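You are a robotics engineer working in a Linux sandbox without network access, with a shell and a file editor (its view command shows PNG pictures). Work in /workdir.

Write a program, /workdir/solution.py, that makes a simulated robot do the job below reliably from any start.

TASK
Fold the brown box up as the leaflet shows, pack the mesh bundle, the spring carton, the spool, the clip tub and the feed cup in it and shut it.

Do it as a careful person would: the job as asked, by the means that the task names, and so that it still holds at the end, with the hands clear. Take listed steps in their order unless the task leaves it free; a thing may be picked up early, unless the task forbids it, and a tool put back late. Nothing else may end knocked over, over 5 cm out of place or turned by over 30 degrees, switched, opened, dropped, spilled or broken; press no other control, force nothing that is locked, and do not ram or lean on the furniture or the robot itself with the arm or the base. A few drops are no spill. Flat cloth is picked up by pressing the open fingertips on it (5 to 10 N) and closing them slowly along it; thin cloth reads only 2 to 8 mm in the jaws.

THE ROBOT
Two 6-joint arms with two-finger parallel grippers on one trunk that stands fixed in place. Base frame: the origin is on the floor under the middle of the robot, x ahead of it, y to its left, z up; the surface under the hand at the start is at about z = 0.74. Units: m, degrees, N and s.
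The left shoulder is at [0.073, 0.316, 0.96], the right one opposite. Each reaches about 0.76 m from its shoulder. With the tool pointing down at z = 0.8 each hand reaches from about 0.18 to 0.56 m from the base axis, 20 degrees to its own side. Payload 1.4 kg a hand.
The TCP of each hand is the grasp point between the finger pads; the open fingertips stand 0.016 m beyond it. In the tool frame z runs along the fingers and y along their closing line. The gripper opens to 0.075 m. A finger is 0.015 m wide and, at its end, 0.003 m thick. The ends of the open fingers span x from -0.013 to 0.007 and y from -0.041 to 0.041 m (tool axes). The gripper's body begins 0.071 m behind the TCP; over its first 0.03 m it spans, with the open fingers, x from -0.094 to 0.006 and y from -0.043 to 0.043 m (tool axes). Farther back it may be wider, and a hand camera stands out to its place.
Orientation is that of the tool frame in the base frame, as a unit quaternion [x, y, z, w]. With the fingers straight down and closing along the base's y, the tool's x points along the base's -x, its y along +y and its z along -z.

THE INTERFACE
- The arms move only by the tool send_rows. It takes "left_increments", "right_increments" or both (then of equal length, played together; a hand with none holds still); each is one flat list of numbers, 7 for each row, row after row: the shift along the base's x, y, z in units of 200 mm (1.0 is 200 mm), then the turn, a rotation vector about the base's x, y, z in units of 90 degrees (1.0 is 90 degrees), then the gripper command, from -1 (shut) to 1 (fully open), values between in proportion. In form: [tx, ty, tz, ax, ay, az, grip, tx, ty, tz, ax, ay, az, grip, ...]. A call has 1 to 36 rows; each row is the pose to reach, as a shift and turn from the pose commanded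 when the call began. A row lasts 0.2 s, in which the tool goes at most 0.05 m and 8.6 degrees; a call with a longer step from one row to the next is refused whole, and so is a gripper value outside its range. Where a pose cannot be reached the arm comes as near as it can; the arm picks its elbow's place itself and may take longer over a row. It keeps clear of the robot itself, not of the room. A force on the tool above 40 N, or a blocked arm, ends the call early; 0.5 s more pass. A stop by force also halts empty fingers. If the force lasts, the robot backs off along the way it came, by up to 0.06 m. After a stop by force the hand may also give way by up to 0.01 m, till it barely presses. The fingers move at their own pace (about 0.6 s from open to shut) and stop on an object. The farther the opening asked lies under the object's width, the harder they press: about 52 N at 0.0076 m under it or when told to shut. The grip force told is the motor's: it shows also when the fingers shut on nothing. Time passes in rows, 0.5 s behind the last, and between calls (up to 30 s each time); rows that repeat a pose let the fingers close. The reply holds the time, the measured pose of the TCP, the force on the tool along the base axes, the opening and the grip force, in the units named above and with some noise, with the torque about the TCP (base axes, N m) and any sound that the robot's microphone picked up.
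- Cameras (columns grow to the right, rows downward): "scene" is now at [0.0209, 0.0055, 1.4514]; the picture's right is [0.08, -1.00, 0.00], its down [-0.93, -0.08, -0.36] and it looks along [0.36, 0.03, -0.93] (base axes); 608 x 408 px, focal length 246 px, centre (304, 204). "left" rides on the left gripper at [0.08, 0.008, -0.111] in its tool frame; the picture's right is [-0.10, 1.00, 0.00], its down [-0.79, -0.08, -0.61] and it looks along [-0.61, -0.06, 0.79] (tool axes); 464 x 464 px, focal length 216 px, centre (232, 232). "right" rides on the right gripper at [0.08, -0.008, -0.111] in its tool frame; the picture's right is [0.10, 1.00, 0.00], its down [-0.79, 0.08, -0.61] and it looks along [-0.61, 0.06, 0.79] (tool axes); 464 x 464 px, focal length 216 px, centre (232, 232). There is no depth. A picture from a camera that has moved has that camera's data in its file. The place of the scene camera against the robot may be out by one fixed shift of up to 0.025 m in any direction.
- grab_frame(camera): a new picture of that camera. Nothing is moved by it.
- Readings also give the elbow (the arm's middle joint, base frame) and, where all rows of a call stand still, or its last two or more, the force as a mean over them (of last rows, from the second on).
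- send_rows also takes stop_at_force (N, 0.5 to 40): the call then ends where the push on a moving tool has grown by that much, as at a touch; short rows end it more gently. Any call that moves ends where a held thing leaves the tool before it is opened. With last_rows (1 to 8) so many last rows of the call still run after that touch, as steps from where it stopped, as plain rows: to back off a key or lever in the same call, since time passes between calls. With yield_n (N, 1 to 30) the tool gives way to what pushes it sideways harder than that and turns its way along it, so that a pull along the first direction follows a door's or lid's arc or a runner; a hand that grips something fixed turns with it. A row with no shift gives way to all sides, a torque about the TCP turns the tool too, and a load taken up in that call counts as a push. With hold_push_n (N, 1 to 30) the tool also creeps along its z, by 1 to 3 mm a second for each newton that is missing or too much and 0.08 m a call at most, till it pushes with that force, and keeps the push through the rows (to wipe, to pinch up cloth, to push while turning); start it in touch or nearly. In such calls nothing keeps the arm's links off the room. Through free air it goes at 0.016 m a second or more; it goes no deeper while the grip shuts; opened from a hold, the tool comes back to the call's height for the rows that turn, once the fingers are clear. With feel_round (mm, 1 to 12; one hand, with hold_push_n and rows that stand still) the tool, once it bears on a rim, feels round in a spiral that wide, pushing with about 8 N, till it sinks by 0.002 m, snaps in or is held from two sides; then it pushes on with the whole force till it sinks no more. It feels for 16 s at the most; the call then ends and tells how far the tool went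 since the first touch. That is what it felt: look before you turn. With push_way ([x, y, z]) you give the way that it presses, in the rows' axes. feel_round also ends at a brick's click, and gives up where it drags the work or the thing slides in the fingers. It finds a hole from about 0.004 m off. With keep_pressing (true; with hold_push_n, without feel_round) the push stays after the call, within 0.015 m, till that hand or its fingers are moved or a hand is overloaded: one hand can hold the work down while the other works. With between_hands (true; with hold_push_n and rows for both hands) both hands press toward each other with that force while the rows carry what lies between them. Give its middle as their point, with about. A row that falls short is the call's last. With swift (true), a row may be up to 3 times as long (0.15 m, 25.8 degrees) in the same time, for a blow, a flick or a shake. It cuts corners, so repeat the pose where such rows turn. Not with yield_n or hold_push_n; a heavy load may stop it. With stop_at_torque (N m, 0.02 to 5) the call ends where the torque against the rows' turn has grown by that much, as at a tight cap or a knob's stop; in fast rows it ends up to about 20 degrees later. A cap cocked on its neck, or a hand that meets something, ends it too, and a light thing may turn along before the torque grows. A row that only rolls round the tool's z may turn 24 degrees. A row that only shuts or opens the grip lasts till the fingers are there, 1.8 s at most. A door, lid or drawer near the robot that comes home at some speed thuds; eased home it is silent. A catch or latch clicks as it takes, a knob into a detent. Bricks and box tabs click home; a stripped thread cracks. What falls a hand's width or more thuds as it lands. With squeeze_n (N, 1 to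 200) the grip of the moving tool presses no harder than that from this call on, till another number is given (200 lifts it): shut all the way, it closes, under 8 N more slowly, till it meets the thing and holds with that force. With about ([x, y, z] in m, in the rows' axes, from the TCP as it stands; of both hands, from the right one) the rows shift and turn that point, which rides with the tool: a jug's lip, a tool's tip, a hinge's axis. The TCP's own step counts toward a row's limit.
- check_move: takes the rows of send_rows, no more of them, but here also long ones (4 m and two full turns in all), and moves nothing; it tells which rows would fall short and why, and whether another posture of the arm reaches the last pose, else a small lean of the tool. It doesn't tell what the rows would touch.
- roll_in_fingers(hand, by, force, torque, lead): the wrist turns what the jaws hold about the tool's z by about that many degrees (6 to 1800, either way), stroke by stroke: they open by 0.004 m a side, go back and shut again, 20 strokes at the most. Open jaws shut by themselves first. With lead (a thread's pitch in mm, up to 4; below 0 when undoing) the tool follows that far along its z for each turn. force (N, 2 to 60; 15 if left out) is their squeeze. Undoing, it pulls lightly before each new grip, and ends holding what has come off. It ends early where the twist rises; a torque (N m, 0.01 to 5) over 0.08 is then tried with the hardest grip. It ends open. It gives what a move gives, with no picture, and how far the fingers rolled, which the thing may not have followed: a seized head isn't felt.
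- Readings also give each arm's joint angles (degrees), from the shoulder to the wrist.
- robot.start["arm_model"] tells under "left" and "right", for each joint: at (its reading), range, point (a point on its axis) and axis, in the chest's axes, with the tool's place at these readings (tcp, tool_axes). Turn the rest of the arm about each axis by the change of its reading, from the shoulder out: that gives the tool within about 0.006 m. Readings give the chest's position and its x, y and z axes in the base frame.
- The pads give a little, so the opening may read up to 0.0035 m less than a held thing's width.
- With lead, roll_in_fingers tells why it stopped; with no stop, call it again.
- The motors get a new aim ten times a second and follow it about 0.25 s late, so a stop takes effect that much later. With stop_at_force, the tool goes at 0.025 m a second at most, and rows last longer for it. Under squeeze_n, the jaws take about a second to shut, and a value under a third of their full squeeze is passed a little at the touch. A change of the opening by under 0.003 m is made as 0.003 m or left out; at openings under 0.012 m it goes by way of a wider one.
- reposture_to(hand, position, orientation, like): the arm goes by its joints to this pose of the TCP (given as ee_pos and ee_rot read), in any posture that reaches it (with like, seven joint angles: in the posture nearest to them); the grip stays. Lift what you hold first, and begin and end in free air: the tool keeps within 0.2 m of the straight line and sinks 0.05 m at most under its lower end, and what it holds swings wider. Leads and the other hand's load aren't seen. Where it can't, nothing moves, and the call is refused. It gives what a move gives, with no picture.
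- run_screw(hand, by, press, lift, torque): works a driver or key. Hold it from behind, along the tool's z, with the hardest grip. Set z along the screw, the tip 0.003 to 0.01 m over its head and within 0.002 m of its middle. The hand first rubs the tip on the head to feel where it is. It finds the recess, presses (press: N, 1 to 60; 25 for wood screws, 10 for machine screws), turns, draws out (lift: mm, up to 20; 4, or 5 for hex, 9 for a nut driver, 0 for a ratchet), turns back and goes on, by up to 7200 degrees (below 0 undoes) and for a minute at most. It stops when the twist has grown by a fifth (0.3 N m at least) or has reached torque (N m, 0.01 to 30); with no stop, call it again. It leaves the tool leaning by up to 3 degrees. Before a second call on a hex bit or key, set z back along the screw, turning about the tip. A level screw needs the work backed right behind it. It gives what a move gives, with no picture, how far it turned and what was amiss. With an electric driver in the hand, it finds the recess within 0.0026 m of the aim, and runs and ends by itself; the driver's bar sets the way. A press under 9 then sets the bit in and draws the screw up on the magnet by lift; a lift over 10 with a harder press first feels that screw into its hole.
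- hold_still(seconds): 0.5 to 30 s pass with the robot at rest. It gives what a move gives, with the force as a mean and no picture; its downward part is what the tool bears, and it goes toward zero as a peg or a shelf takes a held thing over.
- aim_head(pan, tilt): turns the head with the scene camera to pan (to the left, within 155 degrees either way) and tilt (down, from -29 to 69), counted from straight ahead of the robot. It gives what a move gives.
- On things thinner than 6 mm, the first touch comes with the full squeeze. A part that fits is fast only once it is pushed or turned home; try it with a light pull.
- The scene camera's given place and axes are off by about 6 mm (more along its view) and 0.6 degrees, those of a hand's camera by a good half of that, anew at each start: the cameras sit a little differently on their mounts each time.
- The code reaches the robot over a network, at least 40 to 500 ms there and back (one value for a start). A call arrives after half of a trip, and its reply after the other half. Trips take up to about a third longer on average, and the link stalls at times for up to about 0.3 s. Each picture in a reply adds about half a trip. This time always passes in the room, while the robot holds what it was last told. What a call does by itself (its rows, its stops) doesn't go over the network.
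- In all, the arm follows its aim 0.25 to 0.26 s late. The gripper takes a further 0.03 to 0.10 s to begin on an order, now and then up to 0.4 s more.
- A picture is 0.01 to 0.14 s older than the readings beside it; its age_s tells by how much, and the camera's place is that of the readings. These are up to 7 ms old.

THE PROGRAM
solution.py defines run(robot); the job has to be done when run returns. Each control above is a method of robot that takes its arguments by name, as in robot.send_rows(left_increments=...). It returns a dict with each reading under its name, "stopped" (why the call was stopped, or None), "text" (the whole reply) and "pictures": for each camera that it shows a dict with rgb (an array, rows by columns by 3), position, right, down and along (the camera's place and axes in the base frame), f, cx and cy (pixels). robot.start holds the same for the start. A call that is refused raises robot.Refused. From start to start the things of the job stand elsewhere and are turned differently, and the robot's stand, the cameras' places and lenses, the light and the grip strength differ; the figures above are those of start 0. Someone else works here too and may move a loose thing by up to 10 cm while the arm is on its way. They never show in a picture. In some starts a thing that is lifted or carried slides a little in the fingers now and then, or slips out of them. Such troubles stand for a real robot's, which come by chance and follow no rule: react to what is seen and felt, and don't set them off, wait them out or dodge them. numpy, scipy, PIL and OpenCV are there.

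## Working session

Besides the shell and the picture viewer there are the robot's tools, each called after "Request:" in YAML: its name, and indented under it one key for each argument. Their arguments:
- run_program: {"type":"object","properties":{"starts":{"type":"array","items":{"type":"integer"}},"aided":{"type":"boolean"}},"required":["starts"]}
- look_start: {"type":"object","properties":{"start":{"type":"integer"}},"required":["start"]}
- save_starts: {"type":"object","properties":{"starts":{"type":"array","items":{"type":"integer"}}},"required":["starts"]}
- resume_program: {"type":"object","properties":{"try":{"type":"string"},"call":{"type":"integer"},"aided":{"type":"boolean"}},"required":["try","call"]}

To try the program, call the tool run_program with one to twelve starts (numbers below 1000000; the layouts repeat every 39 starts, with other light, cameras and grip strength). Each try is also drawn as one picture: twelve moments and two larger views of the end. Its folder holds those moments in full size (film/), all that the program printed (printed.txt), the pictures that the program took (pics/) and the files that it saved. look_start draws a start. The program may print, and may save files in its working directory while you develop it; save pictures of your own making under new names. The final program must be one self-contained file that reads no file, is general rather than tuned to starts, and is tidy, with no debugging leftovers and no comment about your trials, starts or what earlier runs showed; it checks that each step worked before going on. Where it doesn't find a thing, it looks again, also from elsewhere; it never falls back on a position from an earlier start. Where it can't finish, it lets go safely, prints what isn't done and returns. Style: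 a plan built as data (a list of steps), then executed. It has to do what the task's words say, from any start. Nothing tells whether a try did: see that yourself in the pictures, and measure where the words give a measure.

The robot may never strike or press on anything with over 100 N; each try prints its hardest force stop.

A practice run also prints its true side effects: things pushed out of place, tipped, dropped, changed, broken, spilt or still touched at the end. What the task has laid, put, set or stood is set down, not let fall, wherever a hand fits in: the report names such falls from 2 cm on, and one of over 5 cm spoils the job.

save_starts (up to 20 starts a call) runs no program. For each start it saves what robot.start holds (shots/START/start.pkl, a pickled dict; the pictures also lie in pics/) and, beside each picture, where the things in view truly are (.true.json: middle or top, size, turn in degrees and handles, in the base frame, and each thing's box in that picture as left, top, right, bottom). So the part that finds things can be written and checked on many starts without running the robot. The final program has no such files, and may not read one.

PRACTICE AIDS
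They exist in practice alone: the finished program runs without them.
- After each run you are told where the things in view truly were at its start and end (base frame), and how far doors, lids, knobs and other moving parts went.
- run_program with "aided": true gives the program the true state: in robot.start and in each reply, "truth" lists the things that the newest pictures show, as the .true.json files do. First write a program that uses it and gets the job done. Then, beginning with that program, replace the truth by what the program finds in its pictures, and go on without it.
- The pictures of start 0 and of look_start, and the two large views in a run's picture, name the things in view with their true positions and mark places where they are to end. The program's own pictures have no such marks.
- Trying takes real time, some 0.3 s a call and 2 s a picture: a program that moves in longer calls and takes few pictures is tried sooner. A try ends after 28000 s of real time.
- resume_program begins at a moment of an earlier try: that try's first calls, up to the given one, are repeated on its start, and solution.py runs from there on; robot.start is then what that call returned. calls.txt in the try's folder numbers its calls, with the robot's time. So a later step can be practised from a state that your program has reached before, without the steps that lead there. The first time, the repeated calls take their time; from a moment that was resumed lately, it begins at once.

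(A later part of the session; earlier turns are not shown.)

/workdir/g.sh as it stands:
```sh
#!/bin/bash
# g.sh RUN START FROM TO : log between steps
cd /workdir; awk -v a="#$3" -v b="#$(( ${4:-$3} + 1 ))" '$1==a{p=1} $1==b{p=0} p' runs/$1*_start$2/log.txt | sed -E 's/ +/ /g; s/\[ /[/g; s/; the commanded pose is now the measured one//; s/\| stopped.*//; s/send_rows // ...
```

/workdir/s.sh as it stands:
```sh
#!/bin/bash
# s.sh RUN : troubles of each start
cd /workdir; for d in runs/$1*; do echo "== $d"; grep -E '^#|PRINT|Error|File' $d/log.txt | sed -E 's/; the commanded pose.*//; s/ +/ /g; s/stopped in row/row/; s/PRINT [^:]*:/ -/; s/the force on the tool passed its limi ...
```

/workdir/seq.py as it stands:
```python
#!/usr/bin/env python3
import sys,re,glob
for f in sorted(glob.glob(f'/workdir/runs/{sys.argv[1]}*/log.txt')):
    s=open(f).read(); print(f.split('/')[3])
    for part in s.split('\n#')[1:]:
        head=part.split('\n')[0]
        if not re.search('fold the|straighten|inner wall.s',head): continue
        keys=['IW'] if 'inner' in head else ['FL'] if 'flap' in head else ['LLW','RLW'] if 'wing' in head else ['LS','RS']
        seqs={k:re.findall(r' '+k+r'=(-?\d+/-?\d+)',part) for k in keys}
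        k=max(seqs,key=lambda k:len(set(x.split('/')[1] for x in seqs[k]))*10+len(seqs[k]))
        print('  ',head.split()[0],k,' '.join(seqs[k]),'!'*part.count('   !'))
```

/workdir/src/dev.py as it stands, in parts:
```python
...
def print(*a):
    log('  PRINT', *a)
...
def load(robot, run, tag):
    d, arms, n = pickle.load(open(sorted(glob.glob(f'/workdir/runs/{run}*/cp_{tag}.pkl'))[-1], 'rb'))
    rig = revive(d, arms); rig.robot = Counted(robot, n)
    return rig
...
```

Request:
run_program:
  starts: [10,18,33,14,6,22]
  aided: true

```text
start 10: the program ran to its end; ended at 1913 s after 930 calls; force stops 2, the hardest at 47 N; side effects: none; picture: runs/115_start10/film.png
truly, at the start (base frame, m): brown box middle [0.516, 0.19, 0.741], turned -173.0 degrees; mesh bundle middle [0.383, 0.436, 0.75], turned 58.0 degrees; brown box inside top [0.516, 0.189, 0.743], turned -173.0 degrees; spring carton middle [0.385, -0.114, 0.753], turned -88.0 degrees; spool middle [0.578, 0.434, 0.752], turned -7.0 degrees; clip tub middle [0.707, 0.422, 0.754], turned 27.0 degrees; feed cup middle [0.667, -0.315, 0.755], turned -136.0 degrees; brown box right front ear middle [0.389, 0.285, 0.741], turned to -0.0 degrees (shut 90.0, open 0.0); brown box right back ear middle [0.417, 0.069, 0.741], turned to 0.0 degrees (shut 90.0, open 0.0); brown box inner wall middle [0.495, 0.347, 0.741], turned to 0.0 degrees (shut 90.0, open 0.0); brown box wall top middle [0.498, 0.322, 0.741], turned to -0.0 degrees (shut 90.0, open 0.0); brown box right lid wing middle [0.44, -0.035, 0.741], turned to 0.0 degrees (shut 90.0, open 0.0); brown box right side middle [0.403, 0.176, 0.741], turned to 0.0 degrees (shut 90.0, open 0.0); brown box front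 wall middle [0.502, 0.298, 0.741], turned to -0.0 degrees (shut 90.0, open 0.0); brown box lid middle [0.543, -0.019, 0.741], turned to 0.0 degrees (shut 90.0, open 0.0); brown box back wall middle [0.529, 0.083, 0.741], turned to -0.0 degrees (shut 90.0, open 0.0)
truly, at the end (base frame, m): brown box middle [0.396, 0.073, 0.741], turned -178.0 degrees; mesh bundle middle [0.354, 0.033, 0.753], turned 2.0 degrees; brown box inside top [0.396, 0.072, 0.743], turned -178.0 degrees; spring carton middle [0.433, 0.026, 0.756], turned 179.0 degrees; spool middle [0.341, 0.114, 0.755], turned 107.0 degrees; clip tub middle [0.448, 0.12, 0.757], turned -7.0 degrees; feed cup middle [0.399, 0.125, 0.758], turned -117.0 degrees; brown box lid flap middle [0.401, -0.081, 0.934], turned to 83.8 degrees (shut 90.0, open 0.0); brown box right lid wing middle [0.308, -0.059, 0.858], turned to 70.2 degrees (shut 90.0, open 0.0); brown box right front ear middle [0.328, 0.154, 0.764], turned to 89.9 degrees (shut 90.0, open 0.0); brown box wall top middle [0.393, 0.157, 0.785], turned to 76.2 degrees (shut 90.0, open 0.0); brown box front wall middle [0.393, 0.16, 0.763], turned to 89.5 degrees (shut 90.0, open 0.0); brown box lid middle [0.401, -0.07, 0.85], turned to 22.9 degrees (shut 90.0, open 0.0); brown box inner wall middle [0.393, 0.153, 0.765], turned to 102.6 degrees (shut 90.0, open 0.0); brown box right side middle [0.304, 0.07, 0.763], turned to 88.2 degrees (shut 90.0, open 0.0)
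truly, parts that move: brown box right front ear turns from 90 (shut) to 0 (open) degrees: -0 at the start, -24 to 156.3 on the way, 89.9 at the end; brown box right back ear turns from 90 (shut) to 0 (open) degrees: 0 at the start, -24 to 165.5 on the way, 87.9 at the end; brown box inner wall turns from 90 (shut) to 0 (open) degrees: 0 at the start, 0 to 129.8 on the way, 102.6 at the end; brown box wall top turns from 90 (shut) to 0 (open) degrees: -0 at the start, -1.5 to 81.3 on the way, 76.2 at the end; brown box right lid wing turns from 90 (shut) to 0 (open) degrees: 0 at the start, 0 to 142 on the way, 70.2 at the end; brown box right side turns from 90 (shut) to 0 (open) degrees: 0 at the start, 0 to 145.1 on the way, 88.2 at the end; brown box front wall turns from 90 (shut) to 0 (open) degrees: -0 at the start, -0.6 to 91.7 on the way, 89.5 at the end; brown box lid turns from 90 (shut) to 0 (open) degrees: 0 at the start, -1.6 to 44.3 on the way, 22.9 at the end

start 18: the program ran to its end; ended at 2031 s after 1050 calls; force stops 1, the hardest at 40 N; side effects: none; picture: runs/115_start18/film.png
truly, at the start (base frame, m): brown box middle [0.345, 0.146, 0.741], turned 173.0 degrees; mesh bundle middle [0.304, 0.519, 0.75], turned 64.0 degrees; brown box inside top [0.345, 0.144, 0.743], turned 173.0 degrees; spring carton middle [0.242, -0.277, 0.753], turned -126.0 degrees; spool middle [0.598, 0.362, 0.752], turned -67.0 degrees; clip tub middle [0.515, 0.502, 0.754], turned -79.0 degrees; feed cup middle [0.455, -0.212, 0.755], turned -132.0 degrees; brown box lid flap middle [0.305, -0.161, 0.741], turned to 0.0 degrees (shut 90.0, open 0.0); brown box right front ear middle [0.248, 0.27, 0.741], turned to -0.0 degrees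 (shut 90.0, open 0.0); brown box inner wall middle [0.366, 0.302, 0.741], turned to 0.0 degrees (shut 90.0, open 0.0); brown box wall top middle [0.363, 0.278, 0.741], turned to -0.0 degrees (shut 90.0, open 0.0); brown box front wall middle [0.359, 0.253, 0.741], turned to -0.0 degrees (shut 90.0, open 0.0); brown box right side middle [0.233, 0.16, 0.741], turned to 0.0 degrees (shut 90.0, open 0.0); brown box left front ear middle [0.472, 0.241, 0.741], turned to -0.0 degrees (shut 90.0, open 0.0); brown box lid middle [0.318, -0.064, 0.741], turned to 0.0 degrees (shut 90.0, open 0.0); brown box left lid wing middle [0.42, -0.08, 0.741], turned to 0.0 degrees (shut 90.0, open 0.0)
truly, at the end (base frame, m): brown box middle [0.351, 0.082, 0.741], turned -179.0 degrees; mesh bundle middle [0.309, 0.039, 0.753], turned 4.0 degrees; brown box inside top [0.351, 0.08, 0.743], turned -179.0 degrees; spring carton middle [0.395, 0.03, 0.756], turned 180.0 degrees; spool middle [0.293, 0.096, 0.755], turned -28.0 degrees; clip tub middle [0.399, 0.095, 0.757], turned -36.0 degrees; feed cup middle [0.347, 0.094, 0.758], turned -129.0 degrees; brown box lid flap middle [0.353, -0.074, 0.934], turned to 82.5 degrees (shut 90.0, open 0.0); brown box wall top middle [0.351, 0.165, 0.785], turned to 75.7 degrees (shut 90.0, open 0.0); brown box right lid wing middle [0.26, -0.049, 0.858], turned to 70.4 degrees (shut 90.0, open 0.0); brown box front wall middle [0.351, 0.168, 0.763], turned to 89.5 degrees (shut 90.0, open 0.0); brown box inner wall middle [0.351, 0.161, 0.765], turned to 103.1 degrees (shut 90.0, open 0.0); brown box lid middle [0.353, -0.062, 0.85], turned to 22.8 degrees (shut 90.0, open 0.0); brown box right side middle [0.259, 0.081, 0.763], turned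 to 88.2 degrees (shut 90.0, open 0.0); brown box left lid wing middle [0.442, -0.046, 0.858], turned to 80.4 degrees (shut 90.0, open 0.0)
truly, parts that move: brown box lid flap turns from 90 (shut) to 0 (open) degrees: 0 at the start, 0 to 157.7 on the way, 82.5 at the end; brown box right front ear turns from 90 (shut) to 0 (open) degrees: -0 at the start, -27.9 to 155.8 on the way, 89.9 at the end; brown box inner wall turns from 90 (shut) to 0 (open) degrees: 0 at the start, 0 to 130.7 on the way, 103.1 at the end; brown box wall top turns from 90 (shut) to 0 (open) degrees: -0 at the start, -1.4 to 81 on the way, 75.7 at the end; brown box front wall turns from 90 (shut) to 0 (open) degrees: -0 at the start, -11.1 to 90.9 on the way, 89.5 at the end; brown box right side turns from 90 (shut) to 0 (open) degrees: 0 at the start, 0 to 146.8 on the way, 88.2 at the end; brown box left front ear turns from 90 (shut) to 0 (open) degrees: -0 at the start, -12.5 to 172 on the way, 89.5 at the end; brown box lid turns from 90 (shut) to 0 (open) degrees: 0 at the start, -1.7 to 44.5 on the way, 22.8 at the end

start 33: the program ran to its end; ended at 2280 s after 1105 calls; force stops 2, the hardest at 40 N; side effects: none; picture: runs/115_start33/film.png
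truly, at the start (base frame, m): brown box middle [0.382, -0.125, 0.741], turned -15.0 degrees; mesh bundle middle [0.455, 0.331, 0.75], turned 64.0 degrees; brown box inside top [0.382, -0.124, 0.743], turned -15.0 degrees; spring carton middle [0.445, -0.358, 0.753], turned -177.0 degrees; spool middle [0.575, 0.271, 0.752], turned -147.0 degrees; clip tub middle [0.262, 0.285, 0.754], turned 30.0 degrees; feed cup middle [0.572, -0.391, 0.755], turned -131.0 degrees; brown box left side middle [0.273, -0.095, 0.741], turned to 0.0 degrees (shut 90.0, open 0.0); brown box left front ear middle [0.243, -0.202, 0.741], turned to -0.0 degrees (shut 90.0, open 0.0); brown box front wall middle [0.353, -0.23, 0.741], turned to -0.0 degrees (shut 90.0, open 0.0); brown box wall top middle [0.346, -0.254, 0.741], turned to -0.0 degrees (shut 90.0, open 0.0); brown box left lid wing middle [0.339, 0.109, 0.741], turned to 0.0 degrees (shut 90.0, open 0.0); brown box left back ear middle [0.302, 0.008, 0.741], turned to 0.0 degrees (shut 90.0, open 0.0); brown box back wall middle [0.411, -0.021, 0.741], turned to -0.0 degrees (shut 90.0, open 0.0); brown box inner wall middle [0.34, -0.277, 0.741], turned to 0.0 degrees (shut 90.0, open 0.0); brown box right side middle [0.491, -0.155, 0.741], turned to 0.0 degrees (shut 90.0, open 0.0)
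truly, at the end (base frame, m): brown box middle [0.344, -0.046, 0.741], turned -3.0 degrees; mesh bundle middle [0.304, -0.074, 0.753], turned -3.0 degrees; brown box inside top [0.345, -0.045, 0.743], turned -3.0 degrees; spring carton middle [0.382, -0.078, 0.756], turned 178.0 degrees; spool middle [0.29, -0.001, 0.755], turned 95.0 degrees; clip tub middle [0.403, -0.011, 0.757], turned 60.0 degrees; feed cup middle [0.346, 0.007, 0.758], turned -18.0 degrees; brown box lid flap middle [0.351, 0.108, 0.934], turned to 84.5 degrees (shut 90.0, open 0.0); brown box left lid wing middle [0.258, 0.087, 0.858], turned to 71.7 degrees (shut 90.0, open 0.0); brown box lid middle [0.351, 0.096, 0.85], turned to 22.6 degrees (shut 90.0, open 0.0); brown box wall top middle [0.341, -0.13, 0.785], turned to 80.9 degrees (shut 90.0, open 0.0); brown box front wall middle [0.341, -0.133, 0.763], turned to 89.4 degrees (shut 90.0, open 0.0); brown box inner wall middle [0.341, -0.126, 0.764], turned to 98.0 degrees (shut 90.0, open 0.0); brown box right lid wing middle [0.442, 0.079, 0.858], turned to 72.1 degrees (shut 90.0, open 0.0); brown box left side middle [0.252, -0.042, 0.763], turned to 88.4 degrees (shut 90.0, open 0.0)
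truly, parts that move: brown box left side turns from 90 (shut) to 0 (open) degrees: 0 at the start, 0 to 144.4 on the way, 88.4 at the end; brown box left front ear turns from 90 (shut) to 0 (open) degrees: -0 at the start, -22.3 to 151.9 on the way, 89.5 at the end; brown box front wall turns from 90 (shut) to 0 (open) degrees: -0 at the start, -8.7 to 91 on the way, 89.4 at the end; brown box wall top turns from 90 (shut) to 0 (open) degrees: -0 at the start, -1.2 to 89.5 on the way, 80.9 at the end; brown box left lid wing turns from 90 (shut) to 0 (open) degrees: 0 at the start, 0 to 146.1 on the way, 71.7 at the end; brown box left back ear turns from 90 (shut) to 0 (open) degrees: 0 at the start, -22.3 to 172 on the way, 92.7 at the end; brown box back wall turns from 90 (shut) to 0 (open) degrees: -0 at the start, -1.6 to 88.5 on the way, 47.8 at the end; brown box inner wall turns from 90 (shut) to 0 (open) degrees: 0 at the start, 0 to 130 on the way, 98 at the end

start 14: the program ran to its end; ended at 1733 s after 903 calls; force stops 0; side effects: none; picture: runs/115_start14/film.png
truly, at the start (base frame, m): brown box middle [0.508, 0.057, 0.741], turned -169.0 degrees; mesh bundle middle [0.644, 0.272, 0.75], turned -153.0 degrees; brown box inside top [0.508, 0.056, 0.743], turned -169.0 degrees; spring carton middle [0.545, -0.431, 0.753], turned -179.0 degrees; spool middle [0.781, 0.284, 0.752], turned -92.0 degrees; clip tub middle [0.519, 0.432, 0.754], turned 72.0 degrees; feed cup middle [0.347, -0.256, 0.755], turned -164.0 degrees; brown box right front ear middle [0.376, 0.144, 0.741], turned to -0.0 degrees (shut 90.0, open 0.0); brown box right back ear middle [0.418, -0.07, 0.741], turned to 0.0 degrees (shut 90.0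, open 0.0); brown box inner wall middle [0.477, 0.212, 0.741], turned to 0.0 degrees (shut 90.0, open 0.0); brown box right lid wing middle [0.448, -0.173, 0.741], turned to 0.0 degrees (shut 90.0, open 0.0); brown box wall top middle [0.482, 0.188, 0.741], turned to -0.0 degrees (shut 90.0, open 0.0); brown box front wall middle [0.487, 0.164, 0.741], turned to -0.0 degrees (shut 90.0, open 0.0); brown box right side middle [0.397, 0.035, 0.741], turned to 0.0 degrees (shut 90.0, open 0.0); brown box back wall middle [0.529, -0.049, 0.741], turned to -0.0 degrees (shut 90.0, open 0.0); brown box lid middle [0.549, -0.15, 0.741], turned to 0.0 degrees (shut 90.0, open 0.0)
truly, at the end (base frame, m): brown box middle [0.395, 0.048, 0.741], turned -180.0 degrees; mesh bundle middle [0.355, 0.008, 0.753], turned -180.0 degrees; brown box inside top [0.395, 0.046, 0.743], turned -180.0 degrees; spring carton middle [0.434, 0.0, 0.756], turned 178.0 degrees; spool middle [0.342, 0.1, 0.755], turned -110.0 degrees; clip tub middle [0.448, 0.098, 0.757], turned 64.0 degrees; feed cup middle [0.397, 0.095, 0.758], turned -166.0 degrees; brown box lid flap middle [0.396, -0.106, 0.934], turned to 84.5 degrees (shut 90.0, open 0.0); brown box right lid wing middle [0.303, -0.082, 0.858], turned to 70.8 degrees (shut 90.0, open 0.0); brown box lid middle [0.396, -0.095, 0.85], turned to 23.0 degrees (shut 90.0, open 0.0); brown box wall top middle [0.394, 0.131, 0.785], turned to 75.9 degrees (shut 90.0, open 0.0); brown box front wall middle [0.394, 0.135, 0.763], turned to 89.5 degrees (shut 90.0, open 0.0); brown box inner wall middle [0.394, 0.128, 0.765], turned to 102.9 degrees (shut 90.0, open 0.0); brown box left lid wing middle [0.488, -0.08, 0.858], turned to 70.0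 degrees (shut 90.0, open 0.0)
truly, parts that move: brown box right front ear turns from 90 (shut) to 0 (open) degrees: -0 at the start, -22.7 to 152.8 on the way, 89.9 at the end; brown box right back ear turns from 90 (shut) to 0 (open) degrees: 0 at the start, -22.6 to 166.1 on the way, 87.7 at the end; brown box inner wall turns from 90 (shut) to 0 (open) degrees: 0 at the start, 0 to 130.1 on the way, 102.9 at the end; brown box right lid wing turns from 90 (shut) to 0 (open) degrees: 0 at the start, 0 to 148 on the way, 70.8 at the end; brown box wall top turns from 90 (shut) to 0 (open) degrees: -0 at the start, -1.2 to 80.7 on the way, 75.9 at the end; brown box front wall turns from 90 (shut) to 0 (open) degrees: -0 at the start, -0.5 to 90.7 on the way, 89.5 at the end; brown box right side turns from 90 (shut) to 0 (open) degrees: 0 at the start, 0 to 144.5 on the way, 88.2 at the end; brown box back wall turns from 90 (shut) to 0 (open) degrees: -0 at the start, -0.2 to 47.6 on the way, 47.6 at the end

start 6: the program ran to its end; ended at 1575 s after 786 calls; force stops 3, the hardest at 40 N; side effects: none; picture: runs/115_start6/film.png
truly, at the start (base frame, m): brown box middle [0.41, -0.126, 0.741], turned 6.0 degrees; mesh bundle middle [0.549, 0.241, 0.75], turned -141.0 degrees; brown box inside top [0.409, -0.124, 0.743], turned 6.0 degrees; spring carton middle [0.318, -0.37, 0.753], turned 62.0 degrees; spool middle [0.388, 0.398, 0.752], turned -174.0 degrees; clip tub middle [0.522, 0.416, 0.754], turned 120.0 degrees; feed cup middle [0.505, -0.459, 0.755], turned 76.0 degrees; brown box left side middle [0.297, -0.138, 0.741], turned to 0.0 degrees (shut 90.0, open 0.0); brown box left front ear middle [0.309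, -0.247, 0.741], turned to -0.0 degrees (shut 90.0, open 0.0); brown box left back ear middle [0.286, -0.03, 0.741], turned to 0.0 degrees (shut 90.0, open 0.0); brown box front wall middle [0.421, -0.234, 0.741], turned to -0.0 degrees (shut 90.0, open 0.0); brown box wall top middle [0.423, -0.258, 0.741], turned to -0.0 degrees (shut 90.0, open 0.0); brown box inner wall middle [0.426, -0.283, 0.741], turned to 0.0 degrees (shut 90.0, open 0.0); brown box back wall middle [0.399, -0.018, 0.741], turned to -0.0 degrees (shut 90.0, open 0.0); brown box left lid wing middle [0.285, 0.076, 0.741], turned to 0.0 degrees (shut 90.0, open 0.0); brown box right side middle [0.522, -0.114, 0.741], turned to 0.0 degrees (shut 90.0, open 0.0)
truly, at the end (base frame, m): brown box middle [0.395, -0.111, 0.741], turned 1.0 degrees; mesh bundle middle [0.455, 0.476, 0.75], turned 179.0 degrees; brown box inside top [0.395, -0.109, 0.743], turned 1.0 degrees; spring carton middle [0.414, -0.39, 0.753], turned -2.0 degrees; spool middle [0.388, 0.398, 0.752], turned -174.0 degrees; clip tub middle [0.522, 0.416, 0.754], turned 120.0 degrees; feed cup middle [0.505, -0.459, 0.755], turned 76.0 degrees; brown box lid flap middle [0.392, 0.128, 0.874], turned to 83.0 degrees (shut 90.0, open 0.0); brown box wall top middle [0.396, -0.194, 0.785], turned to 76.7 degrees (shut 90.0, open 0.0); brown box left lid wing middle [0.3, 0.068, 0.819], turned to 72.7 degrees (shut 90.0, open 0.0); brown box front wall middle [0.396, -0.198, 0.763], turned to 89.5 degrees (shut 90.0, open 0.0); brown box inner wall middle [0.396, -0.191, 0.765], turned to 102.1 degrees (shut 90.0, open 0.0); brown box lid middle [0.392, 0.078, 0.805], turned to 31.1 degrees (shut 90.0, open 0.0); brown box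 left side middle [0.303, -0.112, 0.763], turned to 88.4 degrees (shut 90.0, open 0.0); brown box right lid wing middle [0.484, 0.071, 0.819], turned to 72.5 degrees (shut 90.0, open 0.0)
truly, parts that move: brown box left side turns from 90 (shut) to 0 (open) degrees: 0 at the start, 0 to 146 on the way, 88.4 at the end; brown box left front ear turns from 90 (shut) to 0 (open) degrees: -0 at the start, -26.8 to 155.5 on the way, 89.5 at the end; brown box left back ear turns from 90 (shut) to 0 (open) degrees: 0 at the start, -26.8 to 172 on the way, 90.7 at the end; brown box front wall turns from 90 (shut) to 0 (open) degrees: -0 at the start, -0.7 to 90.7 on the way, 89.5 at the end; brown box wall top turns from 90 (shut) to 0 (open) degrees: -0 at the start, -1.2 to 79.7 on the way, 76.7 at the end; brown box inner wall turns from 90 (shut) to 0 (open) degrees: 0 at the start, 0 to 130.1 on the way, 102.1 at the end; brown box back wall turns from 90 (shut) to 0 (open) degrees: -0 at the start, -0.2 to 11.3 on the way, 11.3 at the end; brown box left lid wing turns from 90 (shut) to 0 (open) degrees: 0 at the start, 0 to 144.7 on the way, 72.7 at the end

start 22: the program ran to its end; ended at 2104 s after 1026 calls; force stops 4, the hardest at 40 N; side effects: none; picture: runs/115_start22/film.png
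truly, at the start (base frame, m): brown box middle [0.444, -0.019, 0.741], turned 178.0 degrees; mesh bundle middle [0.555, 0.34, 0.75], turned 2.0 degrees; brown box inside top [0.444, -0.02, 0.743], turned 178.0 degrees; spring carton middle [0.335, -0.445, 0.753], turned 58.0 degrees; spool middle [0.441, 0.271, 0.752], turned -1.0 degrees; clip tub middle [0.305, 0.249, 0.754], turned 100.0 degrees; feed cup middle [0.58, -0.356, 0.755], turned -37.0 degrees; brown box right front ear middle [0.334, 0.095, 0.741], turned to -0.0 degrees (shut 90.0, open 0.0); brown box right side middle [0.331, -0.016, 0.741], turned to 0.0 degrees (shut 90.0, open 0.0); brown box wall top middle [0.448, 0.115, 0.741], turned to -0.0 degrees (shut 90.0, open 0.0); brown box inner wall middle [0.448, 0.139, 0.741], turned to 0.0 degrees (shut 90.0, open 0.0); brown box front wall middle [0.447, 0.09, 0.741], turned to -0.0 degrees (shut 90.0, open 0.0); brown box lid flap middle [0.436, -0.328, 0.741], turned to 0.0 degrees (shut 90.0, open 0.0); brown box right lid wing middle [0.335, -0.23, 0.741], turned to 0.0 degrees (shut 90.0, open 0.0); brown box right back ear middle [0.328, -0.123, 0.741], turned to 0.0 degrees (shut 90.0, open 0.0); brown box left front ear middle [0.56, 0.089, 0.741], turned to -0.0 degrees (shut 90.0, open 0.0)
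truly, at the end (base frame, m): brown box middle [0.344, 0.02, 0.741], turned -179.0 degrees; mesh bundle middle [0.309, -0.004, 0.753], turned -2.0 degrees; brown box inside top [0.344, 0.018, 0.743], turned -179.0 degrees; spring carton middle [0.384, -0.028, 0.756], turned -1.0 degrees; spool middle [0.29, 0.05, 0.755], turned -17.0 degrees; clip tub middle [0.398, 0.047, 0.757], turned 112.0 degrees; feed cup middle [0.34, 0.046, 0.758], turned 81.0 degrees; brown box lid flap middle [0.346, -0.131, 0.935], turned to 83.1 degrees (shut 90.0, open 0.0); brown box right lid wing middle [0.253, -0.109, 0.858], turned to 69.2 degrees (shut 90.0, open 0.0); brown box lid middle [0.346, -0.121, 0.851], turned to 23.8 degrees (shut 90.0, open 0.0); brown box left lid wing middle [0.439, -0.106, 0.858], turned to 69.0 degrees (shut 90.0, open 0.0); brown box wall top middle [0.342, 0.103, 0.786], turned to 72.4 degrees (shut 90.0, open 0.0); brown box front wall middle [0.342, 0.107, 0.763], turned to 89.7 degrees (shut 90.0, open 0.0); brown box inner wall middle [0.342, 0.1, 0.765], turned to 106.2 degrees (shut 90.0, open 0.0); brown box right back ear middle [0.277, -0.065, 0.764], turned to 89.9 degrees (shut 90.0, open 0.0); brown box back wall middle [0.345, -0.081, 0.758], turned to 47.8 degrees (shut 90.0, open 0.0)
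truly, parts that move: brown box right front ear turns from 90 (shut) to 0 (open) degrees: -0 at the start, -26.6 to 159.2 on the way, 89.9 at the end; brown box right side turns from 90 (shut) to 0 (open) degrees: 0 at the start, 0 to 146 on the way, 88 at the end; brown box wall top turns from 90 (shut) to 0 (open) degrees: -0 at the start, -1.2 to 80.4 on the way, 72.4 at the end; brown box inner wall turns from 90 (shut) to 0 (open) degrees: 0 at the start, 0 to 130.2 on the way, 106.2 at the end; brown box front wall turns from 90 (shut) to 0 (open) degrees: -0 at the start, -0.6 to 91.1 on the way, 89.7 at the end; brown box lid flap turns from 90 (shut) to 0 (open) degrees: 0 at the start, 0 to 157.3 on the way, 83.1 at the end; brown box right lid wing turns from 90 (shut) to 0 (open) degrees: 0 at the start, 0 to 145 on the way, 69.2 at the end; brown box right back ear turns from 90 (shut) to 0 (open) degrees: 0 at the start, -26.6 to 168.6 on the way, 89.9 at the end
```

```bash
cd /workdir; ./s.sh 115 | cut -c1-200; ./seq.py 115
```

```text
== runs/115_start10
#5 get the spring carton out of the way @33 t68
  - the spring carton is not in the fingers
#32 shut the lid @887 t1836
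  - the flap has not gone in
  - the box is not to be made out
  - the box is not to be made out
  - the box is not to be made out
  - shut the lid
#end @930 t1912 pics 116
== runs/115_start14
#5 get the spring carton out of the way @47 t93
  - no way to take the spring carton
#22 fold the far lid wing @542 t1011
  - out of reach
#32 shut the lid @860 t1660
  - the flap has not gone in
  - the box is not to be made out
  - the box is not to be made out
  - the box is not to be made out
  - shut the lid
#end @903 t1731 pics 117
== runs/115_start18
#8 get the feed cup out of the way @67 t135
  - the feed cup is not in the fingers
#19 roll the inner wall over and lock its tabs @438 t875
  - row 3 (left hand):  40 N 
#29 pack the clip tub @946 t1828
  - the clip tub is not in its place
#32 shut the lid @1008 t1955
  - the flap has not gone in
  - the box is not to be made out
  - the box is not to be made out
  - the box is not to be made out
  - shut the lid
#end @1050 t2029 pics 130
== runs/115_start22
#19 roll the inner wall over and lock its tabs @483 t981
  - row 3 (left hand):  40 N 
#26 bring the box between the hands @864 t1764
  - the box is not to be made out
#29 pack the clip tub @929 t1898
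  - the clip tub is not in the fingers
#32 shut the lid @985 t2022
  - the flap has not gone in
  - the box is not to be made out
  - the box is not to be made out
  - the box is not to be made out
  - shut the lid
#end @1026 t2102 pics 123
== runs/115_start33
#9 square the blank @82 t162
  - the box is not to be made out
  - the box is not to be made out
#19 roll the inner wall over and lock its tabs @529 t1084
  - row 3 (right hand):  40 N 
#30 pack the feed cup @1014 t2082
  - the feed cup slipped out
#32 shut the lid @1062 t2200
  - the flap has not gone in
  - the box is not to be made out
  - the box is not to be made out
  - the box is not to be made out
  - shut the lid
#end @1105 t2278 pics 133
== runs/115_start6
#12 fold the near side up @207 t423
  - row 1 (right hand):  40 N 
#25 raise the back wall @719 t1396
  - the back wall stays down
  - the back wall stays down
  - out of reach
  - the back wall stays down
  - raise the back wall; bring the box between the hands; pack the spring carton; pack the mesh bundle; pack t
#end @786 t1575 pics 88
21:30
115_start10
   10 IW 11/13 21/22 
   11 LS 12/14 17/19 30/32 33/33 72/69 78/77 84/80 !!!!!
   12 RS 25/20 35/34 74/74 82/80 
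   16 LS 75/73 81/80 
   17 RS 75/73 82/80 
   22 LLW -2/1 -0/0 13/15 26/26 40/39 70/72 80/79 !!!!!
   23 RLW 23/21 35/33 78/74 
   24 FL 16/14 23/22 35/36 81/84 
115_start14
   10 IW 11/14 26/25 
   11 LS 13/15 24/26 46/45 82/76 84/79 !!
   12 RS 22/19 36/32 74/73 82/80 
   16 LS 71/70 79/79 
   17 RS 74/71 82/80 
   22 LLW 14/15 28/28 30/28 62/64 74/74 !!!
   23 RLW 23/21 36/34 81/78 
   24 FL 17/18 32/33 84/84 
115_start18
   10 IW 9/13 20/23 
   11 LS 12/15 24/25 38/37 74/72 79/78 83/80 !
   12 RS 17/18 28/29 49/48 78/76 83/81 
   16 LS 73/72 81/80 
   17 RS 76/74 83/82 
   22 LLW 18/21 34/34 72/72 80/80 
   23 RLW 14/14 32/30 70/68 80/78 
   24 FL 15/14 29/31 51/52 78/82 
115_start22
   10 IW 11/14 24/25 
   11 LS 12/15 24/25 33/33 68/66 77/76 77/76 81/80 !!
   12 RS 17/14 31/29 30/30 39/38 39/38 54/53 78/76 83/81 !!
   16 LS 74/72 81/81 
   17 RS 80/78 83/81 
   22 LLW 18/16 31/29 50/50 76/76 !
   23 RLW 17/14 26/24 35/32 66/64 79/77 
   24 FL 14/14 23/24 35/36 82/83 
115_start33
   10 IW 11/14 24/25 
   11 RS 11/15 26/29 49/49 74/73 75/73 79/78 !!
   12 LS 19/16 29/26 38/36 77/75 83/80 
   16 RS 71/70 78/78 
   17 LS 75/72 83/81 
   22 RLW 13/15 25/25 36/36 71/72 79/79 
   23 LLW 15/13 27/25 40/38 78/77 
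   24 FL 16/15 31/31 85/84 
115_start6
   10 IW 11/13 19/21 32/31 
   11 RS 12/15 26/28 48/48 74/73 79/78 82/80 !!
   12 LS 4/1 24/20 36/33 72/70 79/77 84/82 !!
   16 RS 74/73 81/80 
   17 LS 76/73 84/82 
   22 RLW 5/6 20/20 34/33 69/68 78/77 
   23 LLW 2/0 1/0 2/0 15/15 32/31 76/75 
   24 FL 14/14 27/29 50/51 80/83 
```

```bash
cd /workdir; for s in 18 22 33 14; do ./g.sh 115 $s 19 19; done; ./g.sh 115 6 21 21; ./g.sh 115 6 25 25; cat src/45_ears.py
```

```text
#19 the inner wall over and lock its tabs @438 t875
 ! 463 ['stopped in row 2 (left hand): the held thing left the tool', [1, 5]] 
 lag 464 129 20 26.0
 ! 491 ['stopped in row 3 (left hand): 40 N ', [6, 3]] 
 PRINT the inner wall over and lock its tabs: stopped in row 3 (left hand): the force on the tool passed its limit at 40 N (the readings are from after the stop)
 502 s 264 0.76 (357 140 174) e[-12 -7 -1.0] FW=17/52 WT=0/36 IW=73/72 RBE=-0/-8 LS=85/80
 503 s 408 0.94 (360 143 174) e[-9 -5 -1.1] FW=49/52 WT=68/36 IW=126/72 RBE=-0/-8 LS=86/80
 lag 505 131 20 23.0
 ! 528 ['stopped in row 2 (left hand): the held thing left the tool', [1, 6]] 
 lag 529 129 20 27.0
 ! 532 ['stopped in row 1 (left hand): the held thing left the tool', [1, 6]] 
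 lag 533 129 20 27.0
 ! 537 ['stopped in row 1 (left hand): the held thing left the tool', [0, 8]] 
 lag 538 127 20 28.0
 ! 556 ['heard: click, click'] | None
 559 l 122 0.83 (367 147 170) e[-11 -6 -1.4] FW=83/89 WT=77/79 IW=107/100 RS=87/89 RFE=89/90 RBE=-0/-8 LS=89/89
#19 the inner wall over and lock its tabs @483 t981
 ! 527 ['stopped in row 1 (left hand): the held thing left the tool', [6, 3]] 
 ! 536 ['stopped in row 3 (left hand): 40 N ', [5, 6]] 
 PRINT the inner wall over and lock its tabs: stopped in row 3 (left hand): the force on the tool passed its limit at 40 N (the readings are from after the stop)
 547 s 268 0.76 (383 86 177) e[-3 -11 -1.1] FW=18/52 WT=-0/34 IW=67/73 LFE=89/86
 548 s 363 0.92 (385 87 177) e[-1 -11 -1.2] FW=53/52 WT=44/34 IW=137/73
 lag 550 126 21 25.0
 ! 595 ['heard: click, click'] | None
 598 l 126 0.84 (389 89 174) e[-3 -13 -1.4] FW=84/90 WT=64/78 IW=119/101 RS=87/89 RFE=90/90 RBE=-0/-8 LS=88/89
#19 the inner wall over and lock its tabs @529 t1084
 ! 576 ['stopped in row 2 (right hand): the held thing left the tool', [4, 0]] 
 lag 577 129 21 26.0
 ! 582 ['stopped in row 3 (right hand): 40 N ', [2, 6]] 
 PRINT the inner wall over and lock its tabs: stopped in row 3 (right hand): the force on the tool passed its limit at 40 N (the readings are from after the stop)
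 593 s 273 0.78 (367 -115 1) e[-6 -3 -1.2] FW=18/52 WT=0/35 IW=67/71
 594 s 418 0.95 (369 -117 1) e[-5 -4 -1.1] FW=50/52 WT=62/35 IW=127/71
 lag 596 127 21 25.0
 ! 616 ['stopped in row 2 (right hand): the held thing left the tool', [4, 1]] 
 lag 617 123 20 27.0
 ! 620 ['stopped in row 2 (right hand): the held thing left the tool', [5, 1]] 
 lag 621 122 20 29.0
 ! 624 ['stopped in row 1 (right hand): the held thing left the tool', [6, 1]] 
 lag 625 122 20 29.0
 ! 627 ['stopped in row 1 (right hand): the held thing left the tool', [6, 0]] 
 lag 628 123 20 29.0
 ! 630 ['stopped in row 2 (right hand): the held thing left the tool', [6, 1]] 
 lag 631 123 20 28.0
 ! 634 ['stopped in row 1 (right hand): the held thing left the tool', [6, 1]] 
 lag 635 123 20 27.0
 ! 637 ['stopped in row 3 (right hand): the held thing left the tool', [5, 1]] 
 lag 638 123 20 29.0
 ! 656 ['heard: click, click'] | None
 659 r 136 0.92 (374 -122 4) e[-8 -3 -0.6] FW=85/89 WT=78/87 IW=106/92 RS=89/89 LS=87/89 LFE=90/90 LBE=-0/-5
#19 the inner wall over and lock its tabs @449 t884
 ! 498 ['heard: click, click'] | None
 501 l 138 0.95 (412 108 180) e[5 -4 -0.9] FW=84/89 WT=80/79 IW=101/100 RS=90/89 RFE=90/90 RBE=-0/-5 LS=89/89
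#21 turn the back ears in @472 t887
 481 r 107 0.9 (395 -106 -0) e[2 10 1.6] LBE=-6/-7
 497 r 109 0.89 (396 -107 0) e[3 9 2.0] LBE=91/91
 499 r 78 0.96 (396 -109 0) e[3 7 2.1] RBE=0/1
 515 r 82 0.98 (396 -109 0) e[2 7 1.8] RBE=91/91
#25 raise the back wall @719 t1396
 724 l 145 0.91 (393 -95 2) e[-0 13 1.7]
 733 s 334 0.96 (398 -97 2) e[4 10 2.2] BW=-3/4 L=6/-2 RS=93/88 LS=82/88
 735 l 136 0.75 (395 -95 2) e[1 12 1.9] FL=77/80 RLW=80/76 LS=83/88 LBE=86/91
 745 s 323 0.94 (398 -96 2) e[3 10 2.0] BW=-2/6 L=8/-1 RS=94/88 LS=82/88 LBE=86/91
 751 s 371 0.97 (398 -96 2) e[4 11 2.5] BW=3/5 L=19/18 RS=95/88 RBE=87/91 LS=81/88
 PRINT raise the back wall: the back wall stays down
 754 s 499 0.97 (397 -94 2) e[3 13 2.4] WT=64/77 IW=117/102 FL=82/76 LS=82/88
 762 s 357 0.96 (399 -96 2) e[4 10 2.2] WT=64/77 IW=120/102 BW=-4/4 L=31/22 RS=96/88 RBE=87/90 LS=81/88
 PRINT raise the back wall: the back wall stays down
 765 s 485 0.99 (399 -96 2) e[4 10 2.2] WT=48/77 IW=130/102 L=33/22 FL=87/79 LS=81/88
 ! 770 ['stopped in row 21 (right hand): 40 N ', [2, 4]] 
 ! 773 ['left hand out of reach, approached as far as the arm can: row 6 (row 6: the arm would meet the other arm; short by 0.011 m and 0.0 degrees)'] | None
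 lag 773 272 2 5.0
 PRINT raise the back wall: out of reach
 782 s 536 0.99 (399 -101 2) e[4 10 1.3] WT=33/77 IW=141/102 L=44/31 FL=84/83 RLW=74/72 LS=81/88
 PRINT raise the back wall: the back wall stays down
 PRINT Not done: raise the back wall; bring the box between the hands; pack the spring carton; pack the mesh bundle; pack the clip tub; pack the feed cup; pack the spool;
#end @786 t1575 pics 88


def sweep_ear(rig, h, name, target, height):
    """Sweep an ear inward with the shut fingers."""
    panel = PANELS[name]
    sense = -np.sign(panel.crease[0] * panel.out[1])

    def arc(lean, yaw):
        box = rig.box()
        hinge, out = apply(box, [np.sign(panel.crease[0]) * 0.0925, panel.crease[1], height]), box[:3, :3] @ panel.out
        rays = [rot(Z, -sense * fold) @ out for fold in np.linspace(rig.angle(name) - 24, target - 7, 12)]
        R = rot(np.cross(hinge - rig.arm[h].points[0], Z), lean)
        return [tool_at(hinge + 0.036 * ray, R @ rot(ray, -12 * sense * (lean == 0)) @ rot(Z, yaw) @ axes(-Z, -out)) for ray in rays]
    way = max([(lean, yaw) for lean in (0, 12, 22) for yaw in (0, 25, -25, 50, -50, 75, -75)], key=lambda way: rig.ease(h, arc(*way)))
    rig.travel(h, shifted(arc(*way)[0], (0.06 - height) * Z), 0.085, 0.0)
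    observe(rig, h, (name, -10, 110))
    path = arc(*way)
    rig.go(h, shifted(path[0], (0.06 - height) * Z), path[0])
    rig.force_along(h, path[1:] + path[-1:], 0.0, TIP, most=5)
    rig.go(h, *path[-2:-7:-2], shifted(path[-6], (0.075 - height) * Z))
    rig.go(h, rig.goal[h], grip=0.075, rest=2)
    rig.expect({name: 80})
    observe(rig, h, (name, -10, 110))


def fold_ears(rig, end, rest, target, height):
    """Hold the lid down and turn both ears at one end of the box inward."""
    h, names = hand_for(rig, -1), [side + ' ' + end + ' ear' for side in HANDS]
    pin_lid(rig)
    for name in names:
        for more in (0, 6, 10):
            if rig.angle(name) < rest:
                sweep_ear(rig, h, name, target + more, height)
    withdraw(rig, OTHER[h])
    if min(map(rig.angle, names)) < rest - 3:
        raise Failed('the %s ears spring back' % end)
```

```bash
cd /workdir; ./g.sh 115 33 9 9; ./g.sh 115 22 26 26;  ./g.sh 115 10 5 5; ./g.sh 115 18 8 8; ./g.sh 115 22 29 29; ./g.sh 115 18 29 29; ./g.sh 115 14 5 5; ./g.sh 115 14 22 22; ./g.sh 115 33 30 30; ./g.sh 115 6 12 12
```

```text
#9 square the blank @82 t162
 84 l 135 0.86 (378 -130 -17) e[-4 -4 -1.2]
 96 l NOFIT 23 0.14 (376 -124 -0) e[5 -10 12.8]
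 97 s NOFIT 16 0.13 (376 -124 -0) e[5 -10 12.8]
 97 l NOFIT 24 0.14 (376 -124 -0) e[5 -10 12.8]
 PRINT square the blank: the box is not to be made out
 102 s 334 0.99 (354 -118 -14) e[-16 -4 -0.6]
 104 l 131 0.9 (366 -118 -14) e[-5 -4 -1.1]
 116 l NOFIT 20 0.12 (377 -124 -0) e[5 -10 11.3]
 117 s NOFIT 15 0.11 (377 -124 -0) e[5 -10 11.3]
 117 l NOFIT 17 0.1 (377 -124 -0) e[5 -10 11.3]
 PRINT square the blank: the box is not to be made out
 122 s 334 0.99 (359 -118 -12) e[-13 -4 -1.0]
 124 l 132 0.88 (367 -117 -12) e[-5 -3 -1.2]
 136 l 142 0.93 (367 -117 -10) e[-5 -4 -1.0]
 138 l 126 0.82 (368 -117 -10) e[-5 -4 -1.1]
 150 l 147 0.95 (369 -117 -8) e[-5 -5 -1.0]
 152 l 110 0.8 (369 -117 -8) e[-5 -4 -1.0]
 164 l 148 0.97 (372 -118 -6) e[-5 -5 -1.2]
#26 bring the box between the hands @864 t1764
 866 l 134 0.94 (394 76 177) e[-1 -10 -1.2] IW=113/102 BW=29/35 RFE=86/90 LS=93/88
 878 l NOFIT 51 0.47 (331 -36 180) e[-10 -25 1.3] IW=113/102 BW=29/30 RFE=86/90 LS=93/88
 879 s NOFIT 138 0.44 (331 -36 180) e[-10 -25 1.3] IW=113/102 L=6/-1 RFE=86/90 LS=93/88
 879 l NOFIT 52 0.47 (331 -36 180) e[-10 -25 1.3] IW=113/102 L=6/-1 RFE=86/90 LS=93/88
 PRINT bring the box between the hands: the box is not to be made out
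 883 s 334 0.97 (335 -19 177) e[-6 -9 -1.4] L=3/-1 FL=82/79 LLW=79/75
 885 l 131 0.98 (338 -21 177) e[-3 -10 -1.6] WT=73/77 RFE=83/90
 897 l 136 0.99 (332 -32 178) e[-5 -11 -1.5] WT=73/77 RFE=83/90
#5 get the spring carton out of the way @33 t68
 36 r spring q1.21 [394 -117] e[9 -3] 1
 PRINT get the spring carton out of the way: the spring carton is not in the fingers
 45 s 319 0.98 (522 190 187) e[7 -0 -0.1]
 48 r spring q0.43 [383 -215] e[9 -2] -77
 50 s spring q1.11 [380 -213] e[6 0] 1
 52 r spring q1.21 [384 -218] e[10 -5] 1
 64 r spring q1.22 [412 -361] e[8 -9] 1
#8 get the feed cup out of the way @67 t135
 71 r feed c q2.14 [436 -222] e[-19 -10]
 PRINT get the feed cup out of the way: the feed cup is not in the fingers
 80 s 336 0.99 (338 143 172) e[-8 -3 -1.1]
 83 r feed c q1.20 [350 -268] e[-18 -8]
 85 r feed c q2.61 [349 -267] e[-19 -7]
 96 r feed c q2.43 [329 -359] e[-22 -8]
#29 pack the clip tub @929 t1898
 931 l clip t q1.21 [312 356] e[1 -9]
 PRINT pack the clip tub: the clip tub is not in the fingers
 939 s 309 0.81 (331 -31 178) e[-5 -11 -0.7] FL=84/79
 941 l clip t q1.21 [296 297] e[-1 -8]
 943 l clip t q1.21 [297 297] e[0 -8]
 947 l 96 0.89 (334 -32 178) e[-3 -11 -1.2]
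 956 l clip t q1.24 [390 -1] e[-2 -11]
#29 pack the clip tub @946 t1828
 948 l clip t q1.19 [514 493] e[-1 -9]
 953 l 97 0.89 (329 32 179) e[-11 -4 -1.4] RFE=97/90 RBE=100/94 LBE=97/92
 962 l clip t q1.23 [377 69] e[-11 -6]
 PRINT pack the clip tub: the clip tub is not in its place
 964 s 407 0.95 (332 32 179) e[-8 -5 -1.3] L=3/-2 FL=88/78 RFE=97/90 RBE=100/94
 966 l clip t q1.24 [378 69] e[-10 -6]
 970 l 96 0.88 (330 32 179) e[-10 -4 -1.3] BW=24/29 RS=84/88 RFE=97/90 RBE=98/94 LS=93/88 LBE=97/92
 979 l clip t q1.24 [380 65] e[-11 -5]
#5 get the spring carton out of the way @47 t93
 51 r spring q1.21 [604 -417] e[-12 -12] 0
 PRINT get the spring carton out of the way: no way to take the spring carton
 55 s 317 0.98 (515 54 191) e[7 -3 -0.3]
 58 r spring q1.23 [619 -411] e[-3 -8] 0
 70 r spring q1.24 [412 -384] e[3 -7] 0
#22 fold the far lid wing @542 t1011
 545 r 133 0.97 (413 109 180) e[6 -4 -0.5]
 559 r 142 0.99 (413 109 181) e[7 -4 -0.2] LLW=14/15
 ! 581 ['stopped in row 22 (right hand): the arm was blocked (hand on something outside)', [1, 1]] 
 lag 581 130 23 1.0
 587 r 143 0.99 (412 108 181) e[6 -4 -0.4] LLW=28/28
 ! 591 ["right hand out of reach, approached as far as the arm can: row 1 (row 1: the arm can't take that pose from this posture; short by 0.013 m and 2.0 degrees)"] | No
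 PRINT fold the far lid wing: out of reach
 597 s 418 0.93 (414 109 181) e[7 -3 -0.8] WT=85/79 IW=104/100 RFE=84/90
 599 r 139 0.97 (413 108 181) e[6 -4 -0.5] RBE=91/88 LLW=30/28
 ! 606 ['stopped in row 24 (right hand): the arm was blocked (hand on something outside)', [0, 3]] 
 lag 606 138 26 3.0
 612 r 126 0.96 (404 111 179) e[6 -4 -0.6] RBE=91/88 LLW=62/64
 623 r 124 0.99 (406 112 179) e[6 -3 -0.4] RBE=91/88 LLW=74/74
#30 pack the feed cup @1014 t2082
 1017 r feed c q2.05 [560 -405] e[-12 -14]
 1025 s feed c q1.27 [550 -460] e[-11 -11]
 PRINT pack the feed cup: the feed cup slipped out
 1026 s 451 0.96 (335 -12 -1) e[-2 -7 -0.5] FL=93/83 RLW=83/79
 1028 r feed c q1.75 [546 -463] e[-15 -14]
 1036 r 151 0.93 (334 -9 -2) e[-2 -4 -1.1] RS=93/89 LFE=97/90
 1045 r feed c q2.71 [337 30] e[-2 -4]
#12 fold the near side up @207 t423
 213 l 141 0.93 (400 -104 3) e[4 9 1.7]
 225 l 141 0.95 (393 -100 1) e[2 8 1.6]
 228 r 125 0.91 (393 -99 1) e[3 10 1.7]
 ! 234 ['stopped in row 1 (right hand): 40 N ', [0, 2]] 
 PRINT fold the near side up: stopped in row 1 (right hand): the force on the tool passed its limit at 40 N (the readings are from after the stop)
 240 s 282 0.98 (391 -100 1) e[3 8 1.8]
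 242 r 124 0.89 (390 -99 1) e[3 9 1.7] LS=4/1
 253 r 111 0.91 (386 -101 0) e[2 8 1.6] LS=24/20
 267 r 110 0.91 (383 -101 0) e[2 8 1.6] LS=36/33
 ! 274 ['stopped in row 24 (right hand): 40 N ', [0, 1]] 
 lag 274 126 24 2.0
 280 r 114 0.93 (394 -104 -2) e[1 9 1.5] LS=72/70
 291 r 109 0.96 (394 -104 -2) e[2 9 1.3] LS=79/77 LFE=0/-3 LBE=0/-3
 302 r 105 0.94 (391 -103 -2) e[2 9 1.3] LS=84/82 LFE=0/-7 LBE=0/-7
```

```bash
cd /workdir; python3 - <<'E'
import json,glob
out=[]
for s in range(39):
    f=glob.glob(f'/workdir/shots/{s}/pics/*scene*.true.json')[0]
    T=json.load(open(f)); T=T if isinstance(T,list) else T.get('things',T)
    b=[t for t in T if t['name']=='brown box']
    if b: b=b[0]; out.append(f"{s}:({b['centre'][0]*1000:.0f},{b['centre'][1]*1000:.0f},{(b['yaw']+90)%180-90:.0f}{'L' if abs(b['yaw'])<90 else ''})")
print(' '.join(out))
E
for s in 10 14 18 22 6; do ./g.sh 115 $s 9 9 | cut -c1-60; done
```

```text
0:(380,136,4) 1:(415,150,-2) 2:(376,65,-21) 3:(312,-78,-21) 4:(286,-59,-4L) 5:(343,-27,18) 6:(410,-126,6L) 7:(392,-21,-20L) 8:(378,3,-21) 9:(394,124,-5) 10:(516,190,7) 11:(377,0,-28) 12:(409,-50,-20) 13:(392,117,-39) 14:(508,57,11) 15:(357,178,4) 16:(482,40,-3) 17:(411,209,-7) 18:(345,146,-7) 19:(300,-60,6L) 20:(386,228,-20) 21:(387,24,-33) 22:(444,-19,-2) 23:(519,169,3) 24:(370,59,-7) 25:(378,141,2) 26:(381,46,-18) 27:(403,93,-7) 28:(392,-4,11) 29:(486,134,-23) 30:(418,144,-7) 31:(458,-36,32L) 32:(410,109,-20) 33:(382,-125,-15L) 34:(497,38,7) 35:(374,38,-36) 36:(432,38,-30) 37:(469,90,8) 38:(486,20,-8)
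#9 square the blank @98 t208
 101 l 138 0.86 (523 190 187) e[7 -0 -0.2]
 113 l 139 0.85 (423 142 186) e[7 -2 -0.2]
 115 l 121 0.89 (423 142 186) e[7 -1 -0.2]
 127 l 136 0.97 (414 137 183) e[6 -2 -0.3]
#9 square the blank @133 t273
 136 l 149 0.94 (515 55 191) e[8 -3 -0.3]
 150 l 168 0.94 (421 113 185) e[8 -3 -0.6]
 152 l 126 0.89 (421 113 185) e[8 -3 -0.6]
 164 l 138 0.87 (414 114 182) e[6 -4 -0.6]
#9 square the blank @96 t193
 99 l 122 0.88 (338 143 172) e[-8 -3 -1.0]
 111 l 125 0.88 (366 138 174) e[-8 -4 -0.9]
 113 l 125 0.91 (366 139 174) e[-8 -3 -0.9]
 125 l 133 0.86 (370 135 177) e[-9 -4 -1.3]
#9 square the blank @101 t199
 105 l 163 0.97 (443 -29 177) e[-2 -11 -1.1]
 117 l 169 0.97 (395 70 180) e[-1 -10 -1.4]
 119 l 122 0.88 (396 69 180) e[-0 -11 -1.3]
 129 l 130 0.84 (395 78 180) e[0 -10 -1.2]
#9 square the blank @67 t124
 70 l 163 0.96 (415 -117 8) e[5 9 1.7]
 83 l 164 0.96 (398 -101 2) e[3 7 1.5]
```

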